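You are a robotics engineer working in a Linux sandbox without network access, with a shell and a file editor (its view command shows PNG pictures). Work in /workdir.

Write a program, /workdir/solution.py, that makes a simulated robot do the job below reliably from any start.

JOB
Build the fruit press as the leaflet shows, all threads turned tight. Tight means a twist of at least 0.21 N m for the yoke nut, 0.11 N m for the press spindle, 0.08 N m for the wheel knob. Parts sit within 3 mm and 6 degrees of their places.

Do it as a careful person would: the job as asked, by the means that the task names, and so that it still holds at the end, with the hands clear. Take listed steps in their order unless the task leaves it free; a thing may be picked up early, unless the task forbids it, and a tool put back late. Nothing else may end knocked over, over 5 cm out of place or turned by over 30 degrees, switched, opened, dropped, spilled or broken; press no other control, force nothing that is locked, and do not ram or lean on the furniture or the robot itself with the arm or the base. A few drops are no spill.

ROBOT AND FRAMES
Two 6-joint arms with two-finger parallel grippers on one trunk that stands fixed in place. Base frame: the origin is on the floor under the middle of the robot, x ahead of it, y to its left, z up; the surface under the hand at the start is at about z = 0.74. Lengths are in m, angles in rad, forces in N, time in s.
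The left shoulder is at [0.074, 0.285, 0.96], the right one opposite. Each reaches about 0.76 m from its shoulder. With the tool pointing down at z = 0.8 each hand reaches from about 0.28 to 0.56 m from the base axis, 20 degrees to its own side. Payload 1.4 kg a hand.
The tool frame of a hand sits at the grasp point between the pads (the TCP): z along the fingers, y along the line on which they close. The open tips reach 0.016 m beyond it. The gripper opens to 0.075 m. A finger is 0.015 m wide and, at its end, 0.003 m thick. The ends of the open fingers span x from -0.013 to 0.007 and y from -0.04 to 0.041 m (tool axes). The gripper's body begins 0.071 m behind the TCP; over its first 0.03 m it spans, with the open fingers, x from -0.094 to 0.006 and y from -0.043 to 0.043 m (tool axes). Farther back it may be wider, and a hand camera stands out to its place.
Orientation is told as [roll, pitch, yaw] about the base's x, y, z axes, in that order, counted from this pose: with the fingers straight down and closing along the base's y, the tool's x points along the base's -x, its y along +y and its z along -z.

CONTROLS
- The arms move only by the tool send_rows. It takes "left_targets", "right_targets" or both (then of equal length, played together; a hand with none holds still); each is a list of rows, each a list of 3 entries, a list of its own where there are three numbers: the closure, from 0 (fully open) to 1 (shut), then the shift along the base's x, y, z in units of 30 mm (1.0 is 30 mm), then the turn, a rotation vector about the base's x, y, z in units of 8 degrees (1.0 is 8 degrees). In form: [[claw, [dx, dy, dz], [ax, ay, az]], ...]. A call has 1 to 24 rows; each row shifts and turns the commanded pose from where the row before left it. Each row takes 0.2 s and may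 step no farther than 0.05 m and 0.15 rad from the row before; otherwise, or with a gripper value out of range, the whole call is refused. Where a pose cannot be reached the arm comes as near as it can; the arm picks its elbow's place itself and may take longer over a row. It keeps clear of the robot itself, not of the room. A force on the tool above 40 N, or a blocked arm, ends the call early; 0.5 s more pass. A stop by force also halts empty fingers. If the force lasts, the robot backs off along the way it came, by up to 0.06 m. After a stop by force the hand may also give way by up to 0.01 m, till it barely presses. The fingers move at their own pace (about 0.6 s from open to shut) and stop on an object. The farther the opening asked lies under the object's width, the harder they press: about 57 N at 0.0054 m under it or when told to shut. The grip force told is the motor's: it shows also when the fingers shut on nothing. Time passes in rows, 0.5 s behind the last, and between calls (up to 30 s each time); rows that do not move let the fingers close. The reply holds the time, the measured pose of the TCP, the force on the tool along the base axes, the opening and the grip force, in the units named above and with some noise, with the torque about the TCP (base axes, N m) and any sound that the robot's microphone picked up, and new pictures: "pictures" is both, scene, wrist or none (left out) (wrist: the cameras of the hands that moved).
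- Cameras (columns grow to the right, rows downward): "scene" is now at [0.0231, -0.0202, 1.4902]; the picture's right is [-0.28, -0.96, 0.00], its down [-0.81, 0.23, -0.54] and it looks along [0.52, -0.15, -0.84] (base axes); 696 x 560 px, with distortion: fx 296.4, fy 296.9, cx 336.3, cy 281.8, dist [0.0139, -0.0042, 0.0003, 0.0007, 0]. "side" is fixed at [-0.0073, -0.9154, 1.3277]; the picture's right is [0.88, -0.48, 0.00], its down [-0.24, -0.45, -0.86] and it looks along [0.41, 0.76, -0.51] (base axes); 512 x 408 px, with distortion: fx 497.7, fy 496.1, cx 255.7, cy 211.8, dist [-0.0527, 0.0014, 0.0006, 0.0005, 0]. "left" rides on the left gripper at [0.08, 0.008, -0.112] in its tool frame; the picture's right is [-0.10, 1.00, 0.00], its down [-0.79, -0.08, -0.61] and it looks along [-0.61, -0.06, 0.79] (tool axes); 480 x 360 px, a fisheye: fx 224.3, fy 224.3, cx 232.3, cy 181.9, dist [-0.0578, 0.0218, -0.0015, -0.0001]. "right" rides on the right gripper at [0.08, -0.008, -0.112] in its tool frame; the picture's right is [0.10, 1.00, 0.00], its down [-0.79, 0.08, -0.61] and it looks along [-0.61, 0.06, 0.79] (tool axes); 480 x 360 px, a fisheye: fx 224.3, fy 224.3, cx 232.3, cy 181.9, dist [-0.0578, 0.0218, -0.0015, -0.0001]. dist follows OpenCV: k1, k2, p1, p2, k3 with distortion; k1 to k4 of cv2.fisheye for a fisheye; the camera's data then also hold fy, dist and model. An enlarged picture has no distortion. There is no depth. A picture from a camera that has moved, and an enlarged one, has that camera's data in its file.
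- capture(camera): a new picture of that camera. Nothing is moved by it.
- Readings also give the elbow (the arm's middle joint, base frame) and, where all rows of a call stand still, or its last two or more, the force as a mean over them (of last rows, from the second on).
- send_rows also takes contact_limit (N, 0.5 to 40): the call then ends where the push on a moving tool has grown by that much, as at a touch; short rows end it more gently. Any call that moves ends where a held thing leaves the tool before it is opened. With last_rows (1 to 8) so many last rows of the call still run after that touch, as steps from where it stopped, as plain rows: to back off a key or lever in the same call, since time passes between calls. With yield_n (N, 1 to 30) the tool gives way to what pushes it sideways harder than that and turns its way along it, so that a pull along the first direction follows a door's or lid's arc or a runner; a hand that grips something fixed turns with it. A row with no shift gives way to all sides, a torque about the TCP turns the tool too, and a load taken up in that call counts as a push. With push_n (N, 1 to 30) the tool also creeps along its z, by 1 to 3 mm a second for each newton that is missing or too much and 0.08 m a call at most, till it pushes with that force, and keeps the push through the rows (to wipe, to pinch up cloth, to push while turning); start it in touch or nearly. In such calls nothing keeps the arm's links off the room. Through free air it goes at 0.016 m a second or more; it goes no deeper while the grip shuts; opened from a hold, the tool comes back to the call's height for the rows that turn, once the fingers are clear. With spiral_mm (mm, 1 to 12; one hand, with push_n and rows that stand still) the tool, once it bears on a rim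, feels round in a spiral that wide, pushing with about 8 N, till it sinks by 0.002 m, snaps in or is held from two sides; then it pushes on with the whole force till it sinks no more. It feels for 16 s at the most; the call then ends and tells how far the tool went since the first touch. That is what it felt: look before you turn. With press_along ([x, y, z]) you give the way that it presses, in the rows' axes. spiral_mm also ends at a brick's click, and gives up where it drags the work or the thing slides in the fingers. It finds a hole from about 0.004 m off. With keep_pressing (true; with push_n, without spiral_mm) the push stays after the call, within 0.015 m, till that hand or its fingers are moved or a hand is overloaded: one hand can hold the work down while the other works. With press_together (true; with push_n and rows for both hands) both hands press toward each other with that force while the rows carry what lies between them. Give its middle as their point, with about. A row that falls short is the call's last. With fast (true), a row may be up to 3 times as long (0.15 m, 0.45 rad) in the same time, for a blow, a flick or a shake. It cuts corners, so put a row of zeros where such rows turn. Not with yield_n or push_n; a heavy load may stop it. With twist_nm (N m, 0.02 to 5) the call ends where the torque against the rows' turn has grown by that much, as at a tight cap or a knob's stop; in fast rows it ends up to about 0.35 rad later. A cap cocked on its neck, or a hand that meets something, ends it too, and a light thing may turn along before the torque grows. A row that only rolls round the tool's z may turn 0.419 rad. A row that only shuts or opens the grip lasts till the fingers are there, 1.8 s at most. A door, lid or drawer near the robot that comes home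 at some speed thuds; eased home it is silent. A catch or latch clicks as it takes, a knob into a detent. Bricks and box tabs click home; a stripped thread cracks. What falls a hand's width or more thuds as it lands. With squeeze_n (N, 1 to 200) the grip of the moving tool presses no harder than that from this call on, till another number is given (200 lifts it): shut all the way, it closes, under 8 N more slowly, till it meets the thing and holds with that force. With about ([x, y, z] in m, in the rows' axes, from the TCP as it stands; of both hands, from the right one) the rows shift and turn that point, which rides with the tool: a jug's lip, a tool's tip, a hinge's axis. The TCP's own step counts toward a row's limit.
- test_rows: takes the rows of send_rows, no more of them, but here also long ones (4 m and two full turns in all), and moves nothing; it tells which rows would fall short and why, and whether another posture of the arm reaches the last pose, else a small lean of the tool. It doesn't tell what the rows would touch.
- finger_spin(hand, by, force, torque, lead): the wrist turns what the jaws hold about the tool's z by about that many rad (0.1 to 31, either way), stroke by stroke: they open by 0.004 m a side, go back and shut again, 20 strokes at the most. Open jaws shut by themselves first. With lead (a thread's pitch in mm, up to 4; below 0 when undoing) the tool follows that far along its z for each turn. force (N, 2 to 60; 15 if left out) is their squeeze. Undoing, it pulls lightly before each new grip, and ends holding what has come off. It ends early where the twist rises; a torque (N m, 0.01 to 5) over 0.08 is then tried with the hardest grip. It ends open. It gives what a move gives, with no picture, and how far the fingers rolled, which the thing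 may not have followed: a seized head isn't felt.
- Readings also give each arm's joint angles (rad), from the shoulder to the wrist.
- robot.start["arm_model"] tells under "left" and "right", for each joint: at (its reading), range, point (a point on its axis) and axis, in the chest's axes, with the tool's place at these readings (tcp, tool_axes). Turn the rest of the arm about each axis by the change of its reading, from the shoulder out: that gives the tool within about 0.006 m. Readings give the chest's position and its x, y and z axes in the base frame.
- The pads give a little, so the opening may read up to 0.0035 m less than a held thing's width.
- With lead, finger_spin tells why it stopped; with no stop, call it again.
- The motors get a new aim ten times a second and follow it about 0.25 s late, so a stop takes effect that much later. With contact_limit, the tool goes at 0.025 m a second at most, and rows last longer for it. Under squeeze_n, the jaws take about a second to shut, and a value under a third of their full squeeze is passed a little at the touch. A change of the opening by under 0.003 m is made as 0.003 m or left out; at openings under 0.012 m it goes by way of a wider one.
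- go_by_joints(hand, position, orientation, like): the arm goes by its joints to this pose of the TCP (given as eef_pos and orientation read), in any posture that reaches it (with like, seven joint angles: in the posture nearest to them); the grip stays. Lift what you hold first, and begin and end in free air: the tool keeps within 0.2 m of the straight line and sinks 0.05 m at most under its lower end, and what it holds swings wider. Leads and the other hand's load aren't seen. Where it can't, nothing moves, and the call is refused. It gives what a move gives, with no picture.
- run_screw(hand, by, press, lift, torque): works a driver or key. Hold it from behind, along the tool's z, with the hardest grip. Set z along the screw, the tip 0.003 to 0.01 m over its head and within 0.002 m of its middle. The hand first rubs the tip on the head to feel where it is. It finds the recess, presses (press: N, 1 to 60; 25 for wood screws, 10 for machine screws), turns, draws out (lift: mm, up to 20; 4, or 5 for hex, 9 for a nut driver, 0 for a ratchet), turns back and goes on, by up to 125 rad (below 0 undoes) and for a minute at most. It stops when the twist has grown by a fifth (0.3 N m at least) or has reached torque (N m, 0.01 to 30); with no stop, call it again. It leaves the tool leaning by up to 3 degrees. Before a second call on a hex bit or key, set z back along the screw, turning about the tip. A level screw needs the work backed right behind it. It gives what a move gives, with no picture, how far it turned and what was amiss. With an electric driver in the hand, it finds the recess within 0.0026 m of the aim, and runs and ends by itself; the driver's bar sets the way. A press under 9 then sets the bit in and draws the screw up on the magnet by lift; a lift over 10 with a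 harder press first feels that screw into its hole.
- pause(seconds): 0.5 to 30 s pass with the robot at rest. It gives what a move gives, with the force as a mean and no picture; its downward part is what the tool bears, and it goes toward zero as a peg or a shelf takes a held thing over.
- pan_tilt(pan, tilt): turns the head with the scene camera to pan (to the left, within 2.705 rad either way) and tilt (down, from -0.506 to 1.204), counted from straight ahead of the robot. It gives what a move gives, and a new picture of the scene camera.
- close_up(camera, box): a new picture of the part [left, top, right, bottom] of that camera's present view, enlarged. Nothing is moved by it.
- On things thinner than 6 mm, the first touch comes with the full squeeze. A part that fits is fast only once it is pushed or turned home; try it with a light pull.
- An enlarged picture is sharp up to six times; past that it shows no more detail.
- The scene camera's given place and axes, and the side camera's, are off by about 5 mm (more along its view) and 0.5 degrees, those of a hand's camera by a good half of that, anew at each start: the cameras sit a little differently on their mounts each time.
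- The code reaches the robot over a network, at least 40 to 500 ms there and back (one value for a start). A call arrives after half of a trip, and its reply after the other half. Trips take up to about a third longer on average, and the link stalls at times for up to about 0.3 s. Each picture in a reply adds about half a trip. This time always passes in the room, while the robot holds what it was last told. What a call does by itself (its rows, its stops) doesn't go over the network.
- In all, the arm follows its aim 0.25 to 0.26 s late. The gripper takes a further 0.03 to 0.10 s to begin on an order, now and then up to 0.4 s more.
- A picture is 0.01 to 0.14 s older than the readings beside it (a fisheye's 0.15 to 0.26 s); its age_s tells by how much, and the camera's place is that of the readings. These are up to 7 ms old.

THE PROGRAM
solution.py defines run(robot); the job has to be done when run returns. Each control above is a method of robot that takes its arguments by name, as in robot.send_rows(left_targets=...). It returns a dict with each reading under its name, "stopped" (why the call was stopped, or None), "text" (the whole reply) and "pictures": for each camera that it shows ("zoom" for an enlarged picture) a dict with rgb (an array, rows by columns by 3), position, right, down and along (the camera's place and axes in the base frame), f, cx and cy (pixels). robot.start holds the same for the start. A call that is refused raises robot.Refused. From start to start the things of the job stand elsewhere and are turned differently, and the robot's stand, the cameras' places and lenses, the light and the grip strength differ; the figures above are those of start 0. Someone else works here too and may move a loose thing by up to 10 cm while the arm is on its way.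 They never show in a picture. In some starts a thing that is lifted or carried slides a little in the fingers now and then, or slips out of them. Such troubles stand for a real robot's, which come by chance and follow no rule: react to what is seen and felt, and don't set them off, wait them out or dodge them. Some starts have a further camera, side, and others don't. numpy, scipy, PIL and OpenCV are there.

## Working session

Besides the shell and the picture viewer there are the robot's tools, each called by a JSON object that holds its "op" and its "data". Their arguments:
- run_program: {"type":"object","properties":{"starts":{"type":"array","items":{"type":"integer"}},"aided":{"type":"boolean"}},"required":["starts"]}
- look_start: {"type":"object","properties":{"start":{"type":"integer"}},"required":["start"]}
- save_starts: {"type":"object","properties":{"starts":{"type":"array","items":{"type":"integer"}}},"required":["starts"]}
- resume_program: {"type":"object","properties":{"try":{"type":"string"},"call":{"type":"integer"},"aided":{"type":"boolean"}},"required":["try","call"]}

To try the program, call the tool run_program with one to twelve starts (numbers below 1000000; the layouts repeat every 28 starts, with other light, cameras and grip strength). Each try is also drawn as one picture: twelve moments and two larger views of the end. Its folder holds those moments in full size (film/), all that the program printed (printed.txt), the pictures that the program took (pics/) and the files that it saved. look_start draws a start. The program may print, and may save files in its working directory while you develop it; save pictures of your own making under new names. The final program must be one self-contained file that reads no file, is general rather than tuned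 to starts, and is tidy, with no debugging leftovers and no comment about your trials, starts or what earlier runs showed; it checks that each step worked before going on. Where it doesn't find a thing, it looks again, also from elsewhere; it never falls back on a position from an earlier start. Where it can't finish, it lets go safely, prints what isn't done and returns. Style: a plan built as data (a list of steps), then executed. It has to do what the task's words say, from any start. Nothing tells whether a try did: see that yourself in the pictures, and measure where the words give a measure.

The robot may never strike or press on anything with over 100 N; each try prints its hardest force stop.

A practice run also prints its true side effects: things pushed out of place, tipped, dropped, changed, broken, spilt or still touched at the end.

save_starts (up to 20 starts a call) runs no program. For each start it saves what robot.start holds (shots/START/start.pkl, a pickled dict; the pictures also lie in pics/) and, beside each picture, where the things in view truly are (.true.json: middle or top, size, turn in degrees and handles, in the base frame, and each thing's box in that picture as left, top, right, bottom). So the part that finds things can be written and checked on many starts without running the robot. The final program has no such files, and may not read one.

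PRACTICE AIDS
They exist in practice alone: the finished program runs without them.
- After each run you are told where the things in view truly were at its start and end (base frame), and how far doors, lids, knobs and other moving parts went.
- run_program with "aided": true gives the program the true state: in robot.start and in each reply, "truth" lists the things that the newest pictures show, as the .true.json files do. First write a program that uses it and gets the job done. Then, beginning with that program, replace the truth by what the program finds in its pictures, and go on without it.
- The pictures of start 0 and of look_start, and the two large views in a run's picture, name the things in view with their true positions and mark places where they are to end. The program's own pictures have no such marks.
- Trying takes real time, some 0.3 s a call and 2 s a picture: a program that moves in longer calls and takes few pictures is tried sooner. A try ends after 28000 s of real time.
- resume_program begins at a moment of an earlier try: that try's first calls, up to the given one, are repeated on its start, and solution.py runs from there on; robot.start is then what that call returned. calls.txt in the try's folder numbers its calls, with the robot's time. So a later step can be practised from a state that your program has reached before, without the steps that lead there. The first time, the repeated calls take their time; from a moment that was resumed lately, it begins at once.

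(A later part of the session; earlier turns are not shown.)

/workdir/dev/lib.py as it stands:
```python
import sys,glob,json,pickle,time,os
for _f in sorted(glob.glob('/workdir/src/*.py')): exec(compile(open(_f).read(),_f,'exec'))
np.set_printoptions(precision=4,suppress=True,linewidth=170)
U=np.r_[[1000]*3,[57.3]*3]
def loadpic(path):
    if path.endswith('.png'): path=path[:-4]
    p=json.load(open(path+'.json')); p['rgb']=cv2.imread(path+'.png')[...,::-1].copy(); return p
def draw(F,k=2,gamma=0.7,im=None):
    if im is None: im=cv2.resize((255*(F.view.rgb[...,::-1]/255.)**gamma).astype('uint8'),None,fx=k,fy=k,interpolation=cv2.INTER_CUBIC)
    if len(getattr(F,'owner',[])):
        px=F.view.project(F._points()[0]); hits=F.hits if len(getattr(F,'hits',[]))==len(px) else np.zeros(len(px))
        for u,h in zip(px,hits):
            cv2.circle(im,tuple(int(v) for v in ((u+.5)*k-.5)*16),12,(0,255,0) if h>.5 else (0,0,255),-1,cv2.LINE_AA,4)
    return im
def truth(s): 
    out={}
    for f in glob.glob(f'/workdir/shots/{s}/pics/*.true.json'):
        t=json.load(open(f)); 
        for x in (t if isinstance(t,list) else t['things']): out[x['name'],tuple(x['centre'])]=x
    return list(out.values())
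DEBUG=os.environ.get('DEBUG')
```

```bash
cd /workdir; ls; wc -l src/*.py; cat solution.py; cat dev/tmpq.py; cat dev/wrap.py
```

```text
dev
mont.py
pics
runs
shots
solution.py
src
start0
states
v
worlds
   177 src/a_geometry.py
   194 src/b_solids.py
   120 src/c_parts.py
   290 src/d_vision.py
   106 src/e_survey.py
   363 src/f_world.py
    63 src/g_head.py
   294 src/h_arm.py
   367 src/i_planner.py
   480 src/j_job.py
    55 src/k_plan.py
  2509 total
import sys
sys.path.insert(0,'/workdir/dev')
from xscrew2 import *
def run(robot):
    try:
        job,_=begin(robot); plan=make_plan(job.world)
        try:
            for step in plan: job.do(step)
        except Exception: crash()
        job.retire(); print([s.text for s in plan if job.left(s)])
    except Exception: crash()
from wrap import *
W=sys.modules['wrap']; W.log=lambda *a:None
for d in sys.argv[1:]:
    d='/workdir/runs/'+d; L=open(d+'/log.txt').read()
    import re
    ns=[int(m[1]) for m in re.finditer(r'\[(\d+)\]  LOOK.* held ',L)]
    D=[]
    for n in ns:
        job,arm,a,k=replay(d,n); pts=a[1] if len(a)>1 else k.get('points')
        if n==139: pass
        H=arm.hold; F0=arm.first_hold; G['fits']=[]
        v=arm.picture(pts,100); v.screens=arm.screens(); job.find_load(arm,v)
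        dd=twist_of(pose(-PAD)@arm.hold@inv(F0)@pose(PAD))*U
        if arm.held.kind is STAVE: D.append(dd)
        if arm.first_hold is not F0 or n in(139,330,334) : print(d[-7:],n,arm.held.name,[ms(f.items[0]) for f in G['fits']],fmt(dd))
    print(len(ns),np.std(D,0))
import lib
from lib import *
import gzip,hashlib,traceback
KINDS={k.name:k for k in vars(lib).values() if isinstance(k,Kind)}
G=dict(n=0,job=None,fits=[],last=None,pic=0)
def log(*a):
    with open('log.txt','a') as f: print(f"[{G['n']}]",*a,file=f)
def crash():
    t=traceback.format_exc(); log(t); print(f"[{G['n']}]",t.strip().split('\n')[-1][:100])
class Proxy:
    def __init__(s,r): s._r=r; s.start=r.start; s.Refused=r.Refused
    def __getattr__(s,name):
        f=getattr(s._r,name)
        def g(**k):
            r=f(**k); G['n']+=1
            if 'left_eef_pos' not in r:
                os.makedirs('looks',exist_ok=True); p=dict(next(iter(r['pictures'].values()))); p['rgb']=cv2.imencode('.png',p['rgb'])[1]; pickle.dump(p,open(f"looks/{G['n']:04d}.pic",'wb')); return r
            G['last']=r; G['nm']=G['n']
            extra=[l for l in r.get('text','').split('\n') if not l.startswith(('left_','right_','time','chest','head')) and 'joints allow' not in l and 'stops so far' not in l and 'icture' not in l and l.strip()]
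            if extra or r.get('stopped'): log('TEXT',r.get('stopped'),' | '.join(extra)[:400])
            return r
        return g
def key(r): return hashlib.md5(repr([r['time'],list(r['left_eef_pos']),list(r['right_eef_pos'])]).encode()).hexdigest()[:12]
def save(tag,extra=None,path=None):
    job=G['job']
    for a in job.arms: a.lens.rgb=a.lens.gx=a.lens.gy=None
    class P(pickle.Pickler):
        def persistent_id(s,o): return 'robot' if isinstance(o,Proxy) else 'FALLEN' if o is FALLEN else 'ON_TABLE' if o is ON_TABLE else o.name if isinstance(o,Kind) and o.name in KINDS else None
    os.makedirs('/workdir/states',exist_ok=True); k=key(G['last'])
    if not path and G.get('n0')==G['n']: return
    with gzip.open(path or f'/workdir/states/{k}.pkl','wb',1) as f: P(f).dump((job,G['nm'],extra))
    if not path: log('STATE',tag,k,'call',G['nm'],'t',G['last']['time'])
def load(k,robot=None):
    class P(pickle.Unpickler):
        def persistent_load(s,i): return robot if i=='robot' else FALLEN if i=='FALLEN' else ON_TABLE if i=='ON_TABLE' else KINDS[i]
    with gzip.open(k if '/' in k else f'/workdir/states/{k}.pkl','rb') as f: return P(f).load()
def hook(cls,name,before=None,after=None):
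    f=getattr(cls,name)
    def g(s,*a,**k):
        if before: before(s,*a,**k)
        r=f(s,*a,**k)
        if after: after(s,r,*a,**k)
        return r
    setattr(cls,name,g)
def fmt(x,d=1): return '('+' '.join(f'{v:.{d}f}' for v in x)+')'
def ms(i): return f'{i.seen}/{i.match*100:.0f}/{i.weakest*100:.0f}'
def sent(a,r,rows,**k):
    T=a.calibration.pose_at(a.target); P=a.pose
    log(f' {a.hand[0]} rows{len(rows)} z{(P[2,3]-TABLE_Z)*1e3:.0f} lag',fmt((apply(P,PAD)-apply(T,PAD))*1e3),fmt(np.degrees(rlog(P[:3,:3]@T[:3,:3].T))),'F',fmt(a.force,0),'M',fmt(a.moment,2),f'w{a.opening*1e3:.1f}')
def refined(f,r,*a,**k):
    if f not in G['fits']: G['fits'].append(f)
def before_look(j,arm,*a,**k):
    if isinstance(arm.robot,Proxy): os.makedirs('looks',exist_ok=True); save('',(arm,a,k),f"looks/{G['n']+1:04d}.pkl")
    G['fits']=[]; G['was']=(arm.pose,arm.hold,{t:t.pose for t in j.world.located()}); G['t0']=time.process_time()
def after_look(j,view,arm,wanted=(),points=None,half=0):
    P,H,was=G['was']; ts=[t for t in j.world.things if t.sighting and t.sighting.seen>=12 and t.located]; ts=sorted(ts,key=lambda t:(t not in wanted,-t.sighting.seen))[:4]
    s=' '.join(f"{t.name.split()[-1]}:{ms(t.sighting)}"+(fmt((t.middle-apply(was[t],t.kind.shape.centre))*1e3) if t in wanted else '') for t in ts)
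    mine=[f for f in G['fits'] if f.camera is None]
    h=f" held {ms(mine[-1].items[0])} d"+fmt(twist_of(pose(-PAD)@arm.hold@inv(H)@pose(PAD))*U) if arm.held and mine else ''
    log(' LOOK',arm.hand[0],'corr',fmt((arm.pose[:3,3]-P[:3,3])*1e3),fmt(np.degrees(rlog(arm.pose[:3,:3]@P[:3,:3].T))),s+h,f"{time.process_time()-G['t0']:.1f}s")
    items=[Item(t.kind.shape,t.pose) for t in j.world.in_view(view)]+([Item(arm.held.kind.shape,arm.pose@arm.hold)] if arm.held else [])
    if items:
        F=Fit(view,items,None,arm.screens()); F._sample()
        if len(F.owner):
            px,nn,_=F._linearise(); wh,st=view.edges_across(px,nn,2.5); F.hits=(np.minimum(2*st,1)*np.exp(-.5*(wh/.9)**2)).max(1)
        os.makedirs('ov',exist_ok=True); cv2.imwrite(f"ov/{G['n']:04d}.jpg",draw(F,1.5),[1,88])
hook(Arm,'_send',after=sent); hook(Fit,'refine',after=refined); hook(Job,'look',before_look,after_look)
def bcarry(j,thing,m): log('CARRY',thing.name,m.take.arm.hand,f'tilt {np.degrees(tilt_of(m.take.pose)):.0f}/{np.degrees(tilt_of(m.give.pose)):.0f} gaps {m.take.gap*1e3:.0f}/{m.give.gap*1e3:.0f} cost {m.cost:.1f} to',m.place.support.name if m.place.support else 'table',fmt(m.place.local[:3,3]*1e3,0)); save('carry')
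def acarry(j,r,thing,m):
    if thing.located: log('PLACED',thing.name,fmt(twist_of(inv(m.place.pose@m.fold)@thing.pose)*U))
hook(Job,'carry',bcarry,acarry)
hook(Job,'put',lambda j,t,m:save('put',(t,m)))
hook(Job,'screw',lambda j,*a:save('screw',a),lambda j,r,t,*a:log('SCREWED',t.name,t.tight))
hook(Job,'pull',lambda j,g,s:(log('PULL',fmt(s*1e3)),save('pull')))
hook(Job,'slide',lambda j,t,g,s:(log('NOTE slide',t.name,g.arm.hand,f'{np.degrees(tilt_of(g.pose)):.0f}',fmt(t.middle*1e3,0),fmt(s*1e3)),save('slide')),lambda j,r,t,g,s:log('NOTE slid',fmt(t.middle*1e3,0)))
hook(Arm,'find_fingers',after=lambda a,r:log('fingers',a.hand,a.mount_known,fmt(a.mount[:3,3]*1e3)))
hook(Job,'find_again',lambda j,s=None:log('MISSING',s and s.name,[t.name for t in j.world.missing()]),lambda j,r,s=None:log('NOTE still missing',[t.name for t in j.world.missing()]))
hook(World,'set_at',after=lambda w,r,t,T,s:log('FOUND' if w.spare is not None else 'found',t.name,fmt(t.middle*1e3,0),f'tilt {np.degrees(tilt_of(t.pose)):.0f}',t.support and t.support.name))
hook(Job,'do',lambda j,s:log('STEP',s.text))
hook(Job,'recover',lambda j,m:(log('NOTE mishap',m),save('recover',str(m))))
def begin(robot):
    robot=Proxy(robot); G['last']=robot.start
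    if robot.start['time']==0:
        job=G['job']=Job(robot); job.prepare(); log('missing',[t.name for t in job.world.things if not t.located]); save('prepared'); return job,None
    k=key(robot.start)
    if not os.path.exists(f'/workdir/states/{k}.pkl'):
        c=[(abs(float(l.split()[-1])-robot.start['time']),-int(f.split('/')[-2][:3]),l.split()[3]) for f in glob.glob(f'/workdir/runs/*_start{START()}/log.txt') for l in open(f) if '] STATE' in l]
        k=min(c)[2]; log('nearest state',min(c))
    job,G['n'],extra=load(k,robot); G['job']=job; G['n0']=G['nm']=G['n']
    for a in job.arms:
        m=a.motors; a.take(robot.start); log('resumed',fmt(np.degrees(a.motors-m),2))
    return job,extra

def START(): return int(os.getcwd().split('start')[-1].split('_')[0])
class Replay:
    def __init__(s,d,n): s.d,s.n=d,n
    def pic(s):
        p=pickle.load(open(f'{s.d}/looks/{s.n:04d}.pic','rb')); p['rgb']=cv2.imdecode(p['rgb'],1); s.n+=1; return p
    def capture(s,camera): return {'pictures':{camera:s.pic()}}
    def close_up(s,**k): return {'pictures':{'zoom':s.pic()}}
def replay(d,n):
    job,_,(arm,a,k)=load(f'{d}/looks/{n:04d}.pkl',Replay(d,n)); G['job']=job; G['n']=n; return job,arm,a,k
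```

```bash
cd /workdir; cat src/j_job.py
```

```text
# ---------------------------------------------------------------- doing the steps

class Missing(Failed):
    """A thing is not where it was thought to be."""

    def __init__(self, thing):
        super().__init__(f'the {thing.name} is not where it was')
        self.thing = thing


class Job:
    PARKED = {'left': np.array([-0.35, -0.3, 0.97, 1.37, 0, 0]), 'right': np.array([0, -0.3, 0.97, 1.37, 0, 0])}
    HOLD_DOUBTS = (doubt((1.5, 0.5, 0.3), (1, 2, 1)), doubt((5, 0.7, 4), (2, 8, 2)))      # as taken; after a slide
    HOVER, PRESS, SLIDE_FORCE, TORQUE_MARGIN, MOST_MISHAPS = 5 * MM, 3 * MM, 3.0, 1.5, 6
    PROBES = [(0, 0), (0, 0)] + [radius * heading(2.4 * k)[:2] for k, radius in enumerate(np.sqrt(np.linspace(0.5, 6, 22)))]

    def __init__(self, robot):
        self.world, self.arms = World(), [Arm(robot, hand) for hand in HANDS]
        self.head, self.planner = Head(robot, self.world), Planner(self.world, self.arms)
        self.base_near = False

    # ---- getting about

    def go(self, arm, T, opening, exact):
        for _ in range(3):
            up, onward = self.planner.route(arm, T, opening)
            with contextlib.suppress(FellShort):
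                if up:
                    arm.follow(up)
                if opening:
                    arm.set_opening(opening)
                return arm.arrive(onward[:-1], T) if exact else arm.follow(onward, exact=False)
        raise Failed(f'the {arm.hand} arm does not get there')

    def travel(self, arm, T, opening=None):
        for other in self.arms:
            if other is not arm:
                self.park(other)
        self.go(arm, T, opening, True)

    def park(self, arm):
        if not arm.parked:
            self.go(arm, arm.calibration.pose_at(self.PARKED[arm.hand]), None, False)
            arm.parked = True

    # ---- looking

    def look(self, arm, wanted=(), points=None, half=100):
        """Takes a picture with the hand's camera and learns from it where the hand, its load and the things are."""
        view = arm.picture(points, half)
        camera = arm.calibration.freedom(arm.motors, arm.sides)
        view.pose, view.screens = arm.pose @ arm.mount, arm.screens()
        if arm.held:
            self.find_load(arm, view)
            view.screens.append(Item(arm.held.kind.shape, arm.pose @ arm.hold, rides=True))
        fit = self.world.fit(view, camera, wanted)
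        if fit:
            mine = fit.columns[camera]
            arm.calibration.learn(arm.sides, camera, fit.amounts[mine], fit.covariance[mine, mine])
            moved, view.pose = arm.pose @ arm.mount @ inv(view.pose), arm.pose @ arm.mount
            for item in view.screens:
                item.pose = moved @ item.pose
        return view

    def find_load(self, arm, view):
        """Measures how the thing in the hand lies there."""
        if arm.emptied:
            raise Blocked(f'the {arm.held.name} has slipped out of the {arm.hand} hand')
        kind, bar = arm.held.kind, 0.0
        pivot = arm.pose @ pose(PAD, ry(np.arctan2(arm.hold[0, 2], arm.hold[2, 2])))
        for slid, hold in enumerate((arm.first_hold, arm.hold)):
            spread = np.diag(self.HOLD_DOUBTS[slid])[:, :5 if kind is STAVE else 6]
            item = Item(kind.shape, arm.pose @ hold, (Freedom(pivot, spread),))
            fit = Fit(view, [item], None, view.screens).search()
            if np.abs(fit.amounts).max() > 3.3:
                continue
            if item.fits and item.weakest > bar:
                arm.hold = inv(arm.pose) @ fit.pose_of(item)
                arm.first_hold = arm.hold if slid else arm.first_hold
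            bar = item.weakest + 0.12
            if item.weakest > 0.58:
                return

    def sight(self, arm, thing, points):
        """A look that has to show the thing, or something that rests on it. In the rack, a stave may show faintly."""
        def shows(points, share):
            for link in thing.stack:
                link.loosen(share)
            view = self.look(arm, thing.stack, points)
            if thing.doubt[5] > 20 * DEG:
                self.world.find_turn(thing, view)
            return (any(other.shown for other in self.world.things if thing in other.stack)
                    or share > 1 and thing.support is self.world.rack and thing.support.shown and not thing.absent)
        if not (shows(points, 0.4) or shows(points, 1.5) or (shows(None, 3) and shows(points, 0.4))):
            raise Missing(thing)

    def calibrate(self, arm):
        """Looks at the things on the arm's side from a few places, which shows the errors of its joints."""
        if arm.calibration.looks >= 2:
            return
        near = sorted(self.world.located(), key=lambda thing: norm(thing.middle - SHOULDER[arm.hand]))
        middle = np.mean([thing.middle for thing in near[:4]] + [self.world.base.middle] * 3, 0)
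        for side in (0, 0.9, -0.9, 0.4, -0.4):
            T = self.planner.outlook(arm, middle, side)
            if T is not None and arm.calibration.looks < 3:
                self.travel(arm, T, 0.07)
                if not arm.mount_known:
                    arm.find_fingers()
                self.look(arm)
        if arm.calibration.looks < 2:
            raise Failed(f'the {arm.hand} camera does not show the parts')

    def prepare(self):
        for arm in self.arms:
            arm.find_fingers()
            arm.follow(np.linspace(arm.joints, self.PARKED[arm.hand], 14)[1:], exact=False)
            arm.parked = True
        self.head.survey()
        self.search()
        if not self.world.base.located:
            raise Failed('the press base cannot be found')

    def search(self, views=()):
        """Looks with the hands' cameras for what is missing: from all sides where it got lost, and then around."""
        world, views = self.world, list(views)
        traces = [thing.trace for thing in world.missing() if thing.trace is not None]
        middles = traces or [thing.middle for thing in world.located()]
        grid = sorted((point for point in ground_grid(0.15) if point[0] > 0.15
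                       and any(norm(point[:2] - middle[:2]) < 0.25 for middle in middles)),
                      key=lambda point: min([norm(point - trace) for trace in traces], default=point[0]))
        for side, point in [(side, None) for side in (0, 1.2, -1.2, 0.6) if traces] + [(0, point) for point in grid]:
            if not world.missing():
                return
            if point is None:
                point = np.r_[np.mean([thing.trace for thing in world.missing() if thing.trace is not None] or traces, 0)[:2],
                              TABLE_Z + 0.02]
            side += self.planner.whim * self.planner.chance.uniform(-0.3, 0.3)
            arm = next((arm for arm in sorted(self.arms, key=lambda arm: norm(point - SHOULDER[arm.hand]))
                        if self.planner.outlook(arm, point, side) is not None), None)
            if arm:
                with contextlib.suppress(Failed):
                    self.calibrate(arm)
                    self.travel(arm, self.planner.outlook(arm, point, side), 0.07)
                    self.look(arm)
                    views.append(self.look(arm, (), point[None], 135))
                    world.find_missing(views[:1] + views[1:][-3:])

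    def find_again(self, suspect=None):
        """Checks the loose things and the one that a hand has missed, and looks for all that are not where they were.

        One that shows nowhere else is taken to be in its place still, unless it may have fallen over."""
        for arm in self.arms:
            self.park(arm)
        view, gone = self.head.check(suspect.stack if suspect else ())
        gone |= {suspect} if suspect and suspect.slack is FALLEN else set()
        before = [(thing, thing.support, thing.local, thing.middle) for thing in gone]
        for thing, _, _, middle in before:
            thing.lose(middle)
        self.world.find_missing([view])
        self.search([view])
        for thing, support, local, _ in before:
            if thing.local is None and thing.slack is not FALLEN and not (support is self.world.rack and thing.absent):
                thing.support, thing.local = support, local

    # ---- taking and putting

    def close_in(self, thing, grasp):
        """Brings the open fingers to a thing; gives the pose aimed at, or None where it lies too unlike what was planned."""
        arm, hold = grasp.arm, inv(grasp.pose) @ thing.pose
        self.calibrate(arm)

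        def over(height):
            return raised(thing.pose @ inv(hold), height)
        terrain = self.world.terrain()
        low = self.planner.rise(apply(over(0), hand_clouds(grasp.opening)[0]), terrain, 15) - 5 * MM
        high = max(low, self.planner.headroom(arm, over(0), arm.cloud(grasp.opening), terrain))
        self.travel(arm, over(high), grasp.opening)
        self.look(arm)
        for _ in range(3):
            self.sight(arm, thing, np.vstack([apply(thing.pose, thing.kind.shape.skin[::5]), arm.pose[:3, 3]]))
            change = twist_of(inv(grasp.pose) @ over(0))
            if norm(change[:3]) > 15 * MM or norm(change[3:]) > 7 * DEG:
                return None
            miss = arm.miss(over(low))
            arm.settle(over(low), 0.3 * grasp.gap)
            if miss < 2 * grasp.gap:
                break
        arm.follow(arm.straight(over(0), 8 * MM), still=1)
        if arm.miss(over(0)) > 4 * MM:
            raise Blocked(f'the fingers do not get around the {thing.name}')
        arm.resume(1.0)
        return over(0)

    def reach_for(self, thing, grasp):
        """Shuts the fingers on a thing; gives its pose in the hand, or None as close_in does."""
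        arm, T = grasp.arm, self.close_in(thing, grasp)
        if T is None:
            return None
        aside = apply(inv(arm.pose) @ T, PAD) - PAD
        arm.jaws(0)
        if not -4.5 * MM < arm.opening - grasp.width < 2.5 * MM:
            arm.jaws(grasp.opening)
            raise Missing(thing)
        return shifted(inv(T) @ thing.pose, aside * [1, 0, 1])

    def slide(self, thing, touch, shift):
        """Presses the fingertips on a thing and draws it over the table."""
        arm, T = touch.arm, self.close_in(thing, touch)
        if T is None:
            return
        for step in np.linspace(0, 1, 4):
            joints = arm.joints_for(shifted(T, step * shift))
            push = shift / norm(shift) * 0.5 * bool(step) - UP
            arm.follow(arm.straight(shifted(T, step * shift), 5 * MM), lead=arm.lead_for(joints, self.SLIDE_FORCE * push), still=1)
        thing.put(shifted(thing.pose, (arm.pose[:3, 3] - T[:3, 3]) * [1, 1, 0]), None, ON_TABLE)
        thing.loosen(3)
        self.let_go(thing, touch)

    def put(self, thing, move):
        """Sets the thing in the hand down in its place, feeling it through each gate on the way, and lets go."""
        arm, grasp, place, shape = move.give.arm, move.give, move.place, thing.kind.shape
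        rise = self.planner.rise(apply(place.entry, shape.skin), self.world.terrain())
        gates = [(gate, play) for gate, play in place.gates if gate < rise] or [(0, 5 * MM)]
        deepest = max(7 * MM, 0.14 * norm(shape.skin[:, :2], axis=1).max())

        def over(height, aside=(0, 0)):
            return self.planner.holding(arm, shifted(place.entry @ move.fold, np.r_[aside, height]), grasp)

        def height():
            return (arm.pose @ arm.hold)[2, 3] - place.entry[2, 3]

        def look(height):
            points = apply(place.entry @ move.fold, shape.skin[::5])
            points = np.vstack([points + UP * height, points, apply(arm.pose @ arm.hold, shape.skin[::5])])
            points = np.vstack([points[points[:, 2] < points[:, 2].min() + height + 0.03], arm.pose[:3, 3]])
            if place.support:
                self.sight(arm, place.support.stack[0], points)
            else:
                self.look(arm, (), points)

        def enter(gate, play):
            depth = min(deepest, gate + self.PRESS)
            for attempt, probe in enumerate(self.PROBES):
                aside = np.array(probe) * min(play, 1.2 * MM)
                if attempt % 3 == 0 and (play < 3 * MM or attempt):
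                    arm.settle(over(gate + self.HOVER), 2 * MM)
                    look(gate + self.HOVER)
                arm.come_down(over(gate - depth, aside), depth + 9 * MM)
                if gate < 2 * MM or height() < gate - min(depth - 3.5 * MM, gate / 2):
                    return aside
            raise Failed(f'the {thing.name} does not go in')

        top = gates[0][0] + self.HOVER
        high = max(top, self.planner.headroom(arm, over(0), arm.cloud(), self.world.terrain()))
        self.travel(arm, over(high))
        for _ in range(4):
            look(height())
            aside = [enter(gate, play) for gate, play in gates][-1]
            for press in (self.PRESS, 3 * self.PRESS):
                if height() > MM or press == self.PRESS:
                    arm.follow(arm.straight(over(-press, aside), 4 * MM), still=1)
            if height() < 2.5 * MM:
                break
            arm.lift(top + self.HOVER + 3 * self.PRESS, 5 * MM)
        else:
            raise Failed(f'the {thing.name} does not go all the way down')
        T = turned_about(place.entry @ move.fold, place.entry[:3, 3], yaw_of(arm.pose @ arm.hold @ inv(place.entry @ move.fold))
                         ) if place.thread else place.pose @ move.fold
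        thing.put(T, place.support, place.slack)
        if thing.kind is SPINDLE and not grasp.firm:
            thing.forget_turn()
        hold, arm.held = arm.hold, None
        if place.thread:
            self.tighten(thing, place, grasp, T @ inv(hold))
        else:
            self.let_go(thing, grasp)

    def tighten(self, thing, place, grasp, start):
        try:
            self.screw(thing, place, grasp, start)
        finally:
            self.let_go(thing, grasp)

    def screw(self, thing, place, grasp, start):
        """Turns a thing down its thread till it is tight. The hand holds it at start, and turns back between strokes."""
        arm, thread, axis, first = grasp.arm, place.thread, place.pose[:3, 3], thing.pose
        sweep, travel, flat = self.planner.sweep(arm, start, axis, -1), first[2, 3] - axis[2], np.pi / 3
        angle = behind = 0.0        # how far the hand is turned, and how much farther the thing is

        def sunk(angle):
            return np.clip((angle + behind - np.pi) / (2 * np.pi) * thread.pitch, 0, max(travel, 0))

        def hand_at(angle, lift=0.0):
            return raised(turned_about(start, axis, -angle), lift - sunk(angle))

        def arc(to, step, lift):
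            angles = np.linspace(angle, to, int(abs(to - angle) / step) + 2)[1:]
            return list(arm.joints_for(np.array([hand_at(between, lift) for between in angles])))

        snug = False
        while behind < (travel / thread.pitch + 4) * 2 * np.pi:
            before, free = angle, behind > 0 and travel - sunk(sweep) > thread.pitch + MM
            path = arc(min(sweep, angle + 0.5), 0.05, 0) if snug else arc(
                sweep, 0.41 if free else 0.145, -self.PRESS * (behind < 2 * np.pi))
            try:
                arm.follow(path, exact=False, jaws=0, fast=bool(free), twist_nm=self.TORQUE_MARGIN * thread.torque)
                stopped = False
            except Blocked:
                stopped = True
            angle = wrap(yaw_of(start @ inv(arm.pose)) - np.pi / 2) + np.pi / 2
            thing.put(raised(turned_about(first, axis, -angle - behind), -sunk(angle)), place.support, place.slack)
            if arm.opening < grasp.width - 5 * MM:
                raise Blocked(f'the fingers have lost the {thing.name}')
            if snug and stopped and angle - before < 0.3:
                thing.tight = True
                thing.forget_turn()
                return
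            snug, back = stopped, flat * ((angle + 0.15) // flat)
            if back > 0 and angle > sweep - 0.5:
                start = raised(start, grasp.pose[2, 3] - start[2, 3])
                path = arc(angle - back, 0.41, 6 * MM)
                angle, behind = angle - back, behind + back
                arm.follow([*path[:-1], *arm.descent(hand_at(angle), 6 * MM)], exact=False, jaws=grasp.opening, fast=True, still=1)
                arm.settle(hand_at(angle), 3 * MM)
        raise Failed(f'the {thing.name} does not get tight')

    def let_go(self, thing, grasp):
        """Opens the hand, lifts it off the thing and looks at that."""
        arm = grasp.arm
        arm.relax()
        arm.jaws(grasp.opening)
        arm.lift(self.planner.rise(apply(arm.pose, hand_clouds(arm.opening)[0]), self.world.terrain(), 15))
        self.sight(arm, thing, apply(thing.pose, thing.kind.shape.skin[::5]))

    def carry(self, thing, move):
        """Makes a move. Where the thing cannot be put in its place, it goes back to where it came from."""
        arm, width = move.take.arm, move.take.width
        hold = self.reach_for(thing, move.take)
        if hold is None:
            return
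        origin = next((home for home in self.world.homes(thing) if self.sits(thing, home)), Place(thing.support, thing.local))
        arm.held, arm.held_width, arm.hold, arm.first_hold, thing.local = thing, width, hold, hold, None
        thing.bound, thing.tight = move.place, False
        try:
            self.put(thing, move)
        except Failed:
            if arm.held and not arm.emptied and tilt_of(origin.pose) < 5 * DEG:
                self.put(thing, Move(move.take, move.take, origin, 0))
            raise

    def go_on_screwing(self, thing, place):
        grasp = self.planner.turning_grasp(thing)
        hold = self.reach_for(thing, grasp)
        if hold is not None:
            self.tighten(thing, place, grasp, thing.pose @ inv(hold))

    # ---- the base

    def bring_base_near(self):
        """One move toward having the base where the hands reach over it."""
        base = self.world.base
        goal, in_way = self.planner.site()
        if in_way:
            way = [(BASE.shape, blend(base.pose, goal, share)) for share in np.linspace(0, 1, 7)]
            self.carry(in_way[0], self.planner.move_aside(in_way[0], way, goal[:3, 3]))
        elif not np.allclose(goal, base.pose):
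            self.pull(self.planner.pull(goal), goal[:3, 3] - base.pose[:3, 3])
        else:
            self.base_near = True

    def pull(self, grasp, shift):
        """Drags the base by its rim, with a pull that grows till it follows."""
        arm, base = grasp.arm, self.world.base
        if self.reach_for(base, grasp) is None:
            return
        start, before, way, force, done = arm.pose, base.pose, shift / norm(shift), 4.0, 0.0
        with contextlib.suppress(Blocked):
            for _ in range(40):
                aim = min(done + 0.015, norm(shift))
                joints = arm.joints_for(shifted(start, way * aim))
                arm.follow([joints], lead=arm.lead_for(joints, way * force + UP * 4), still=1)
                moved = arm.pose[:3, 3] - start[:3, 3]
                base.put(shifted(before, moved * [1, 1, 0]), None, ON_TABLE)
                done = moved @ way
                force += (aim - done - 2 * MM) * 130
                if done > norm(shift) - 5 * MM or force > 25 or moved[2] > 3.5 * MM:
                    break
        base.loosen(2)
        self.let_go(base, grasp)

    # ---- the steps

    def sits(self, thing, place):
        if not thing.located or thing.support is not place.support:
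            return False
        off = inv(place.local) @ thing.local
        askew = abs(wrap(yaw_of(off), 2 * np.pi / thing.kind.folds)) if thing.kind.looks and not place.thread else 0
        return norm(off[:3, 3]) < 2.8 * MM and max(tilt_of(off), askew) < 5.5 * DEG

    @staticmethod
    def on_thread(thing, place):
        if not (place.thread and thing.support is place.support):
            return False
        off = inv(place.local) @ thing.local
        return norm(off[:2, 3]) < 4 * MM and off[2, 3] < place.thread.travel + 2 * MM

    def left(self, step):
        """The things of a step that are not yet as it wants them."""
        if not step.places:
            return [] if self.base_near else step.things
        return [thing for thing in step.things
                if not any(self.sits(thing, place) and (thing.tight or not place.thread) for place in step.places)]

    def advance(self, thing, step):
        """Makes the next move that brings a thing on."""
        if not thing.located:
            raise Missing(thing)
        free = [place for place in step.places if not any(
            self.sits(other, place) or self.on_thread(other, place) for other in step.things if other is not thing)]
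        started = [place for place in free if self.on_thread(thing, place)]
        if not step.places:
            self.bring_base_near()
        elif started:
            self.go_on_screwing(thing, started[0])
        elif move := self.planner.move(thing, free):
            self.carry(thing, move)
        else:
            self.slide(thing, *self.planner.slide(thing))

    def empty_hands(self):
        """Lowers what a hand still holds onto whatever is under it, and lets go."""
        for arm in self.arms:
            if arm.held:
                thing, terrain = arm.held, self.world.terrain()
                if not arm.emptied:
                    with contextlib.suppress(Failed):
                        drop = terrain.above(apply(arm.pose, arm.cloud()), 1).min()
                        arm.follow(arm.straight(raised(arm.pose, -max(drop, 0)), 8 * MM), still=1)
                thing.lose(apply(arm.pose @ arm.hold, thing.kind.shape.centre))
                arm.held = None
                arm.relax()
                arm.jaws(arm.held_width + 8 * MM)
                arm.lift(0.04)

    def recover(self, mishap):
        """Gets the hands empty and finds out where the things are that the mishap has put in doubt."""
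        self.empty_hands()
        if isinstance(mishap, Missing) and mishap.thing.located:
            self.find_again(mishap.thing)
        elif isinstance(mishap, Missing) or any(thing.trace is not None for thing in self.world.missing()):
            self.find_again()

    def do(self, step):
        """Does a step, and goes on till it has seen it done. A thing that gives trouble waits for the others."""
        order = sorted(step.things, key=lambda thing: norm(thing.middle - self.world.base.middle) if thing.located else 1)
        mishaps, mishap, thing = dict.fromkeys(order, 0), None, order[0]
        for _ in range(14 + 6 * len(order)):
            try:
                if mishap:
                    self.recover(mishap)
                mishap, left = None, self.left(step)
                if not left:
                    return
                thing = min(left, key=lambda thing: (mishaps[thing] + self.world.buried(thing), order.index(thing)))
                self.planner.whim = min(0.7 * mishaps[thing], 2.5)
                self.advance(thing, step)
            except Failed as trouble:
                mishap = trouble
                mishaps[thing] += 1
                if mishaps[thing] > self.MOST_MISHAPS:
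                    raise
        raise Failed(f'too many attempts to {step.text}')

    def retire(self):
        """Gets the hands empty and clear."""
        for action in (self.empty_hands, *(lambda arm=arm: self.park(arm) for arm in self.arms)):
            with contextlib.suppress(Failed, self.head.robot.Refused):
                action()
```

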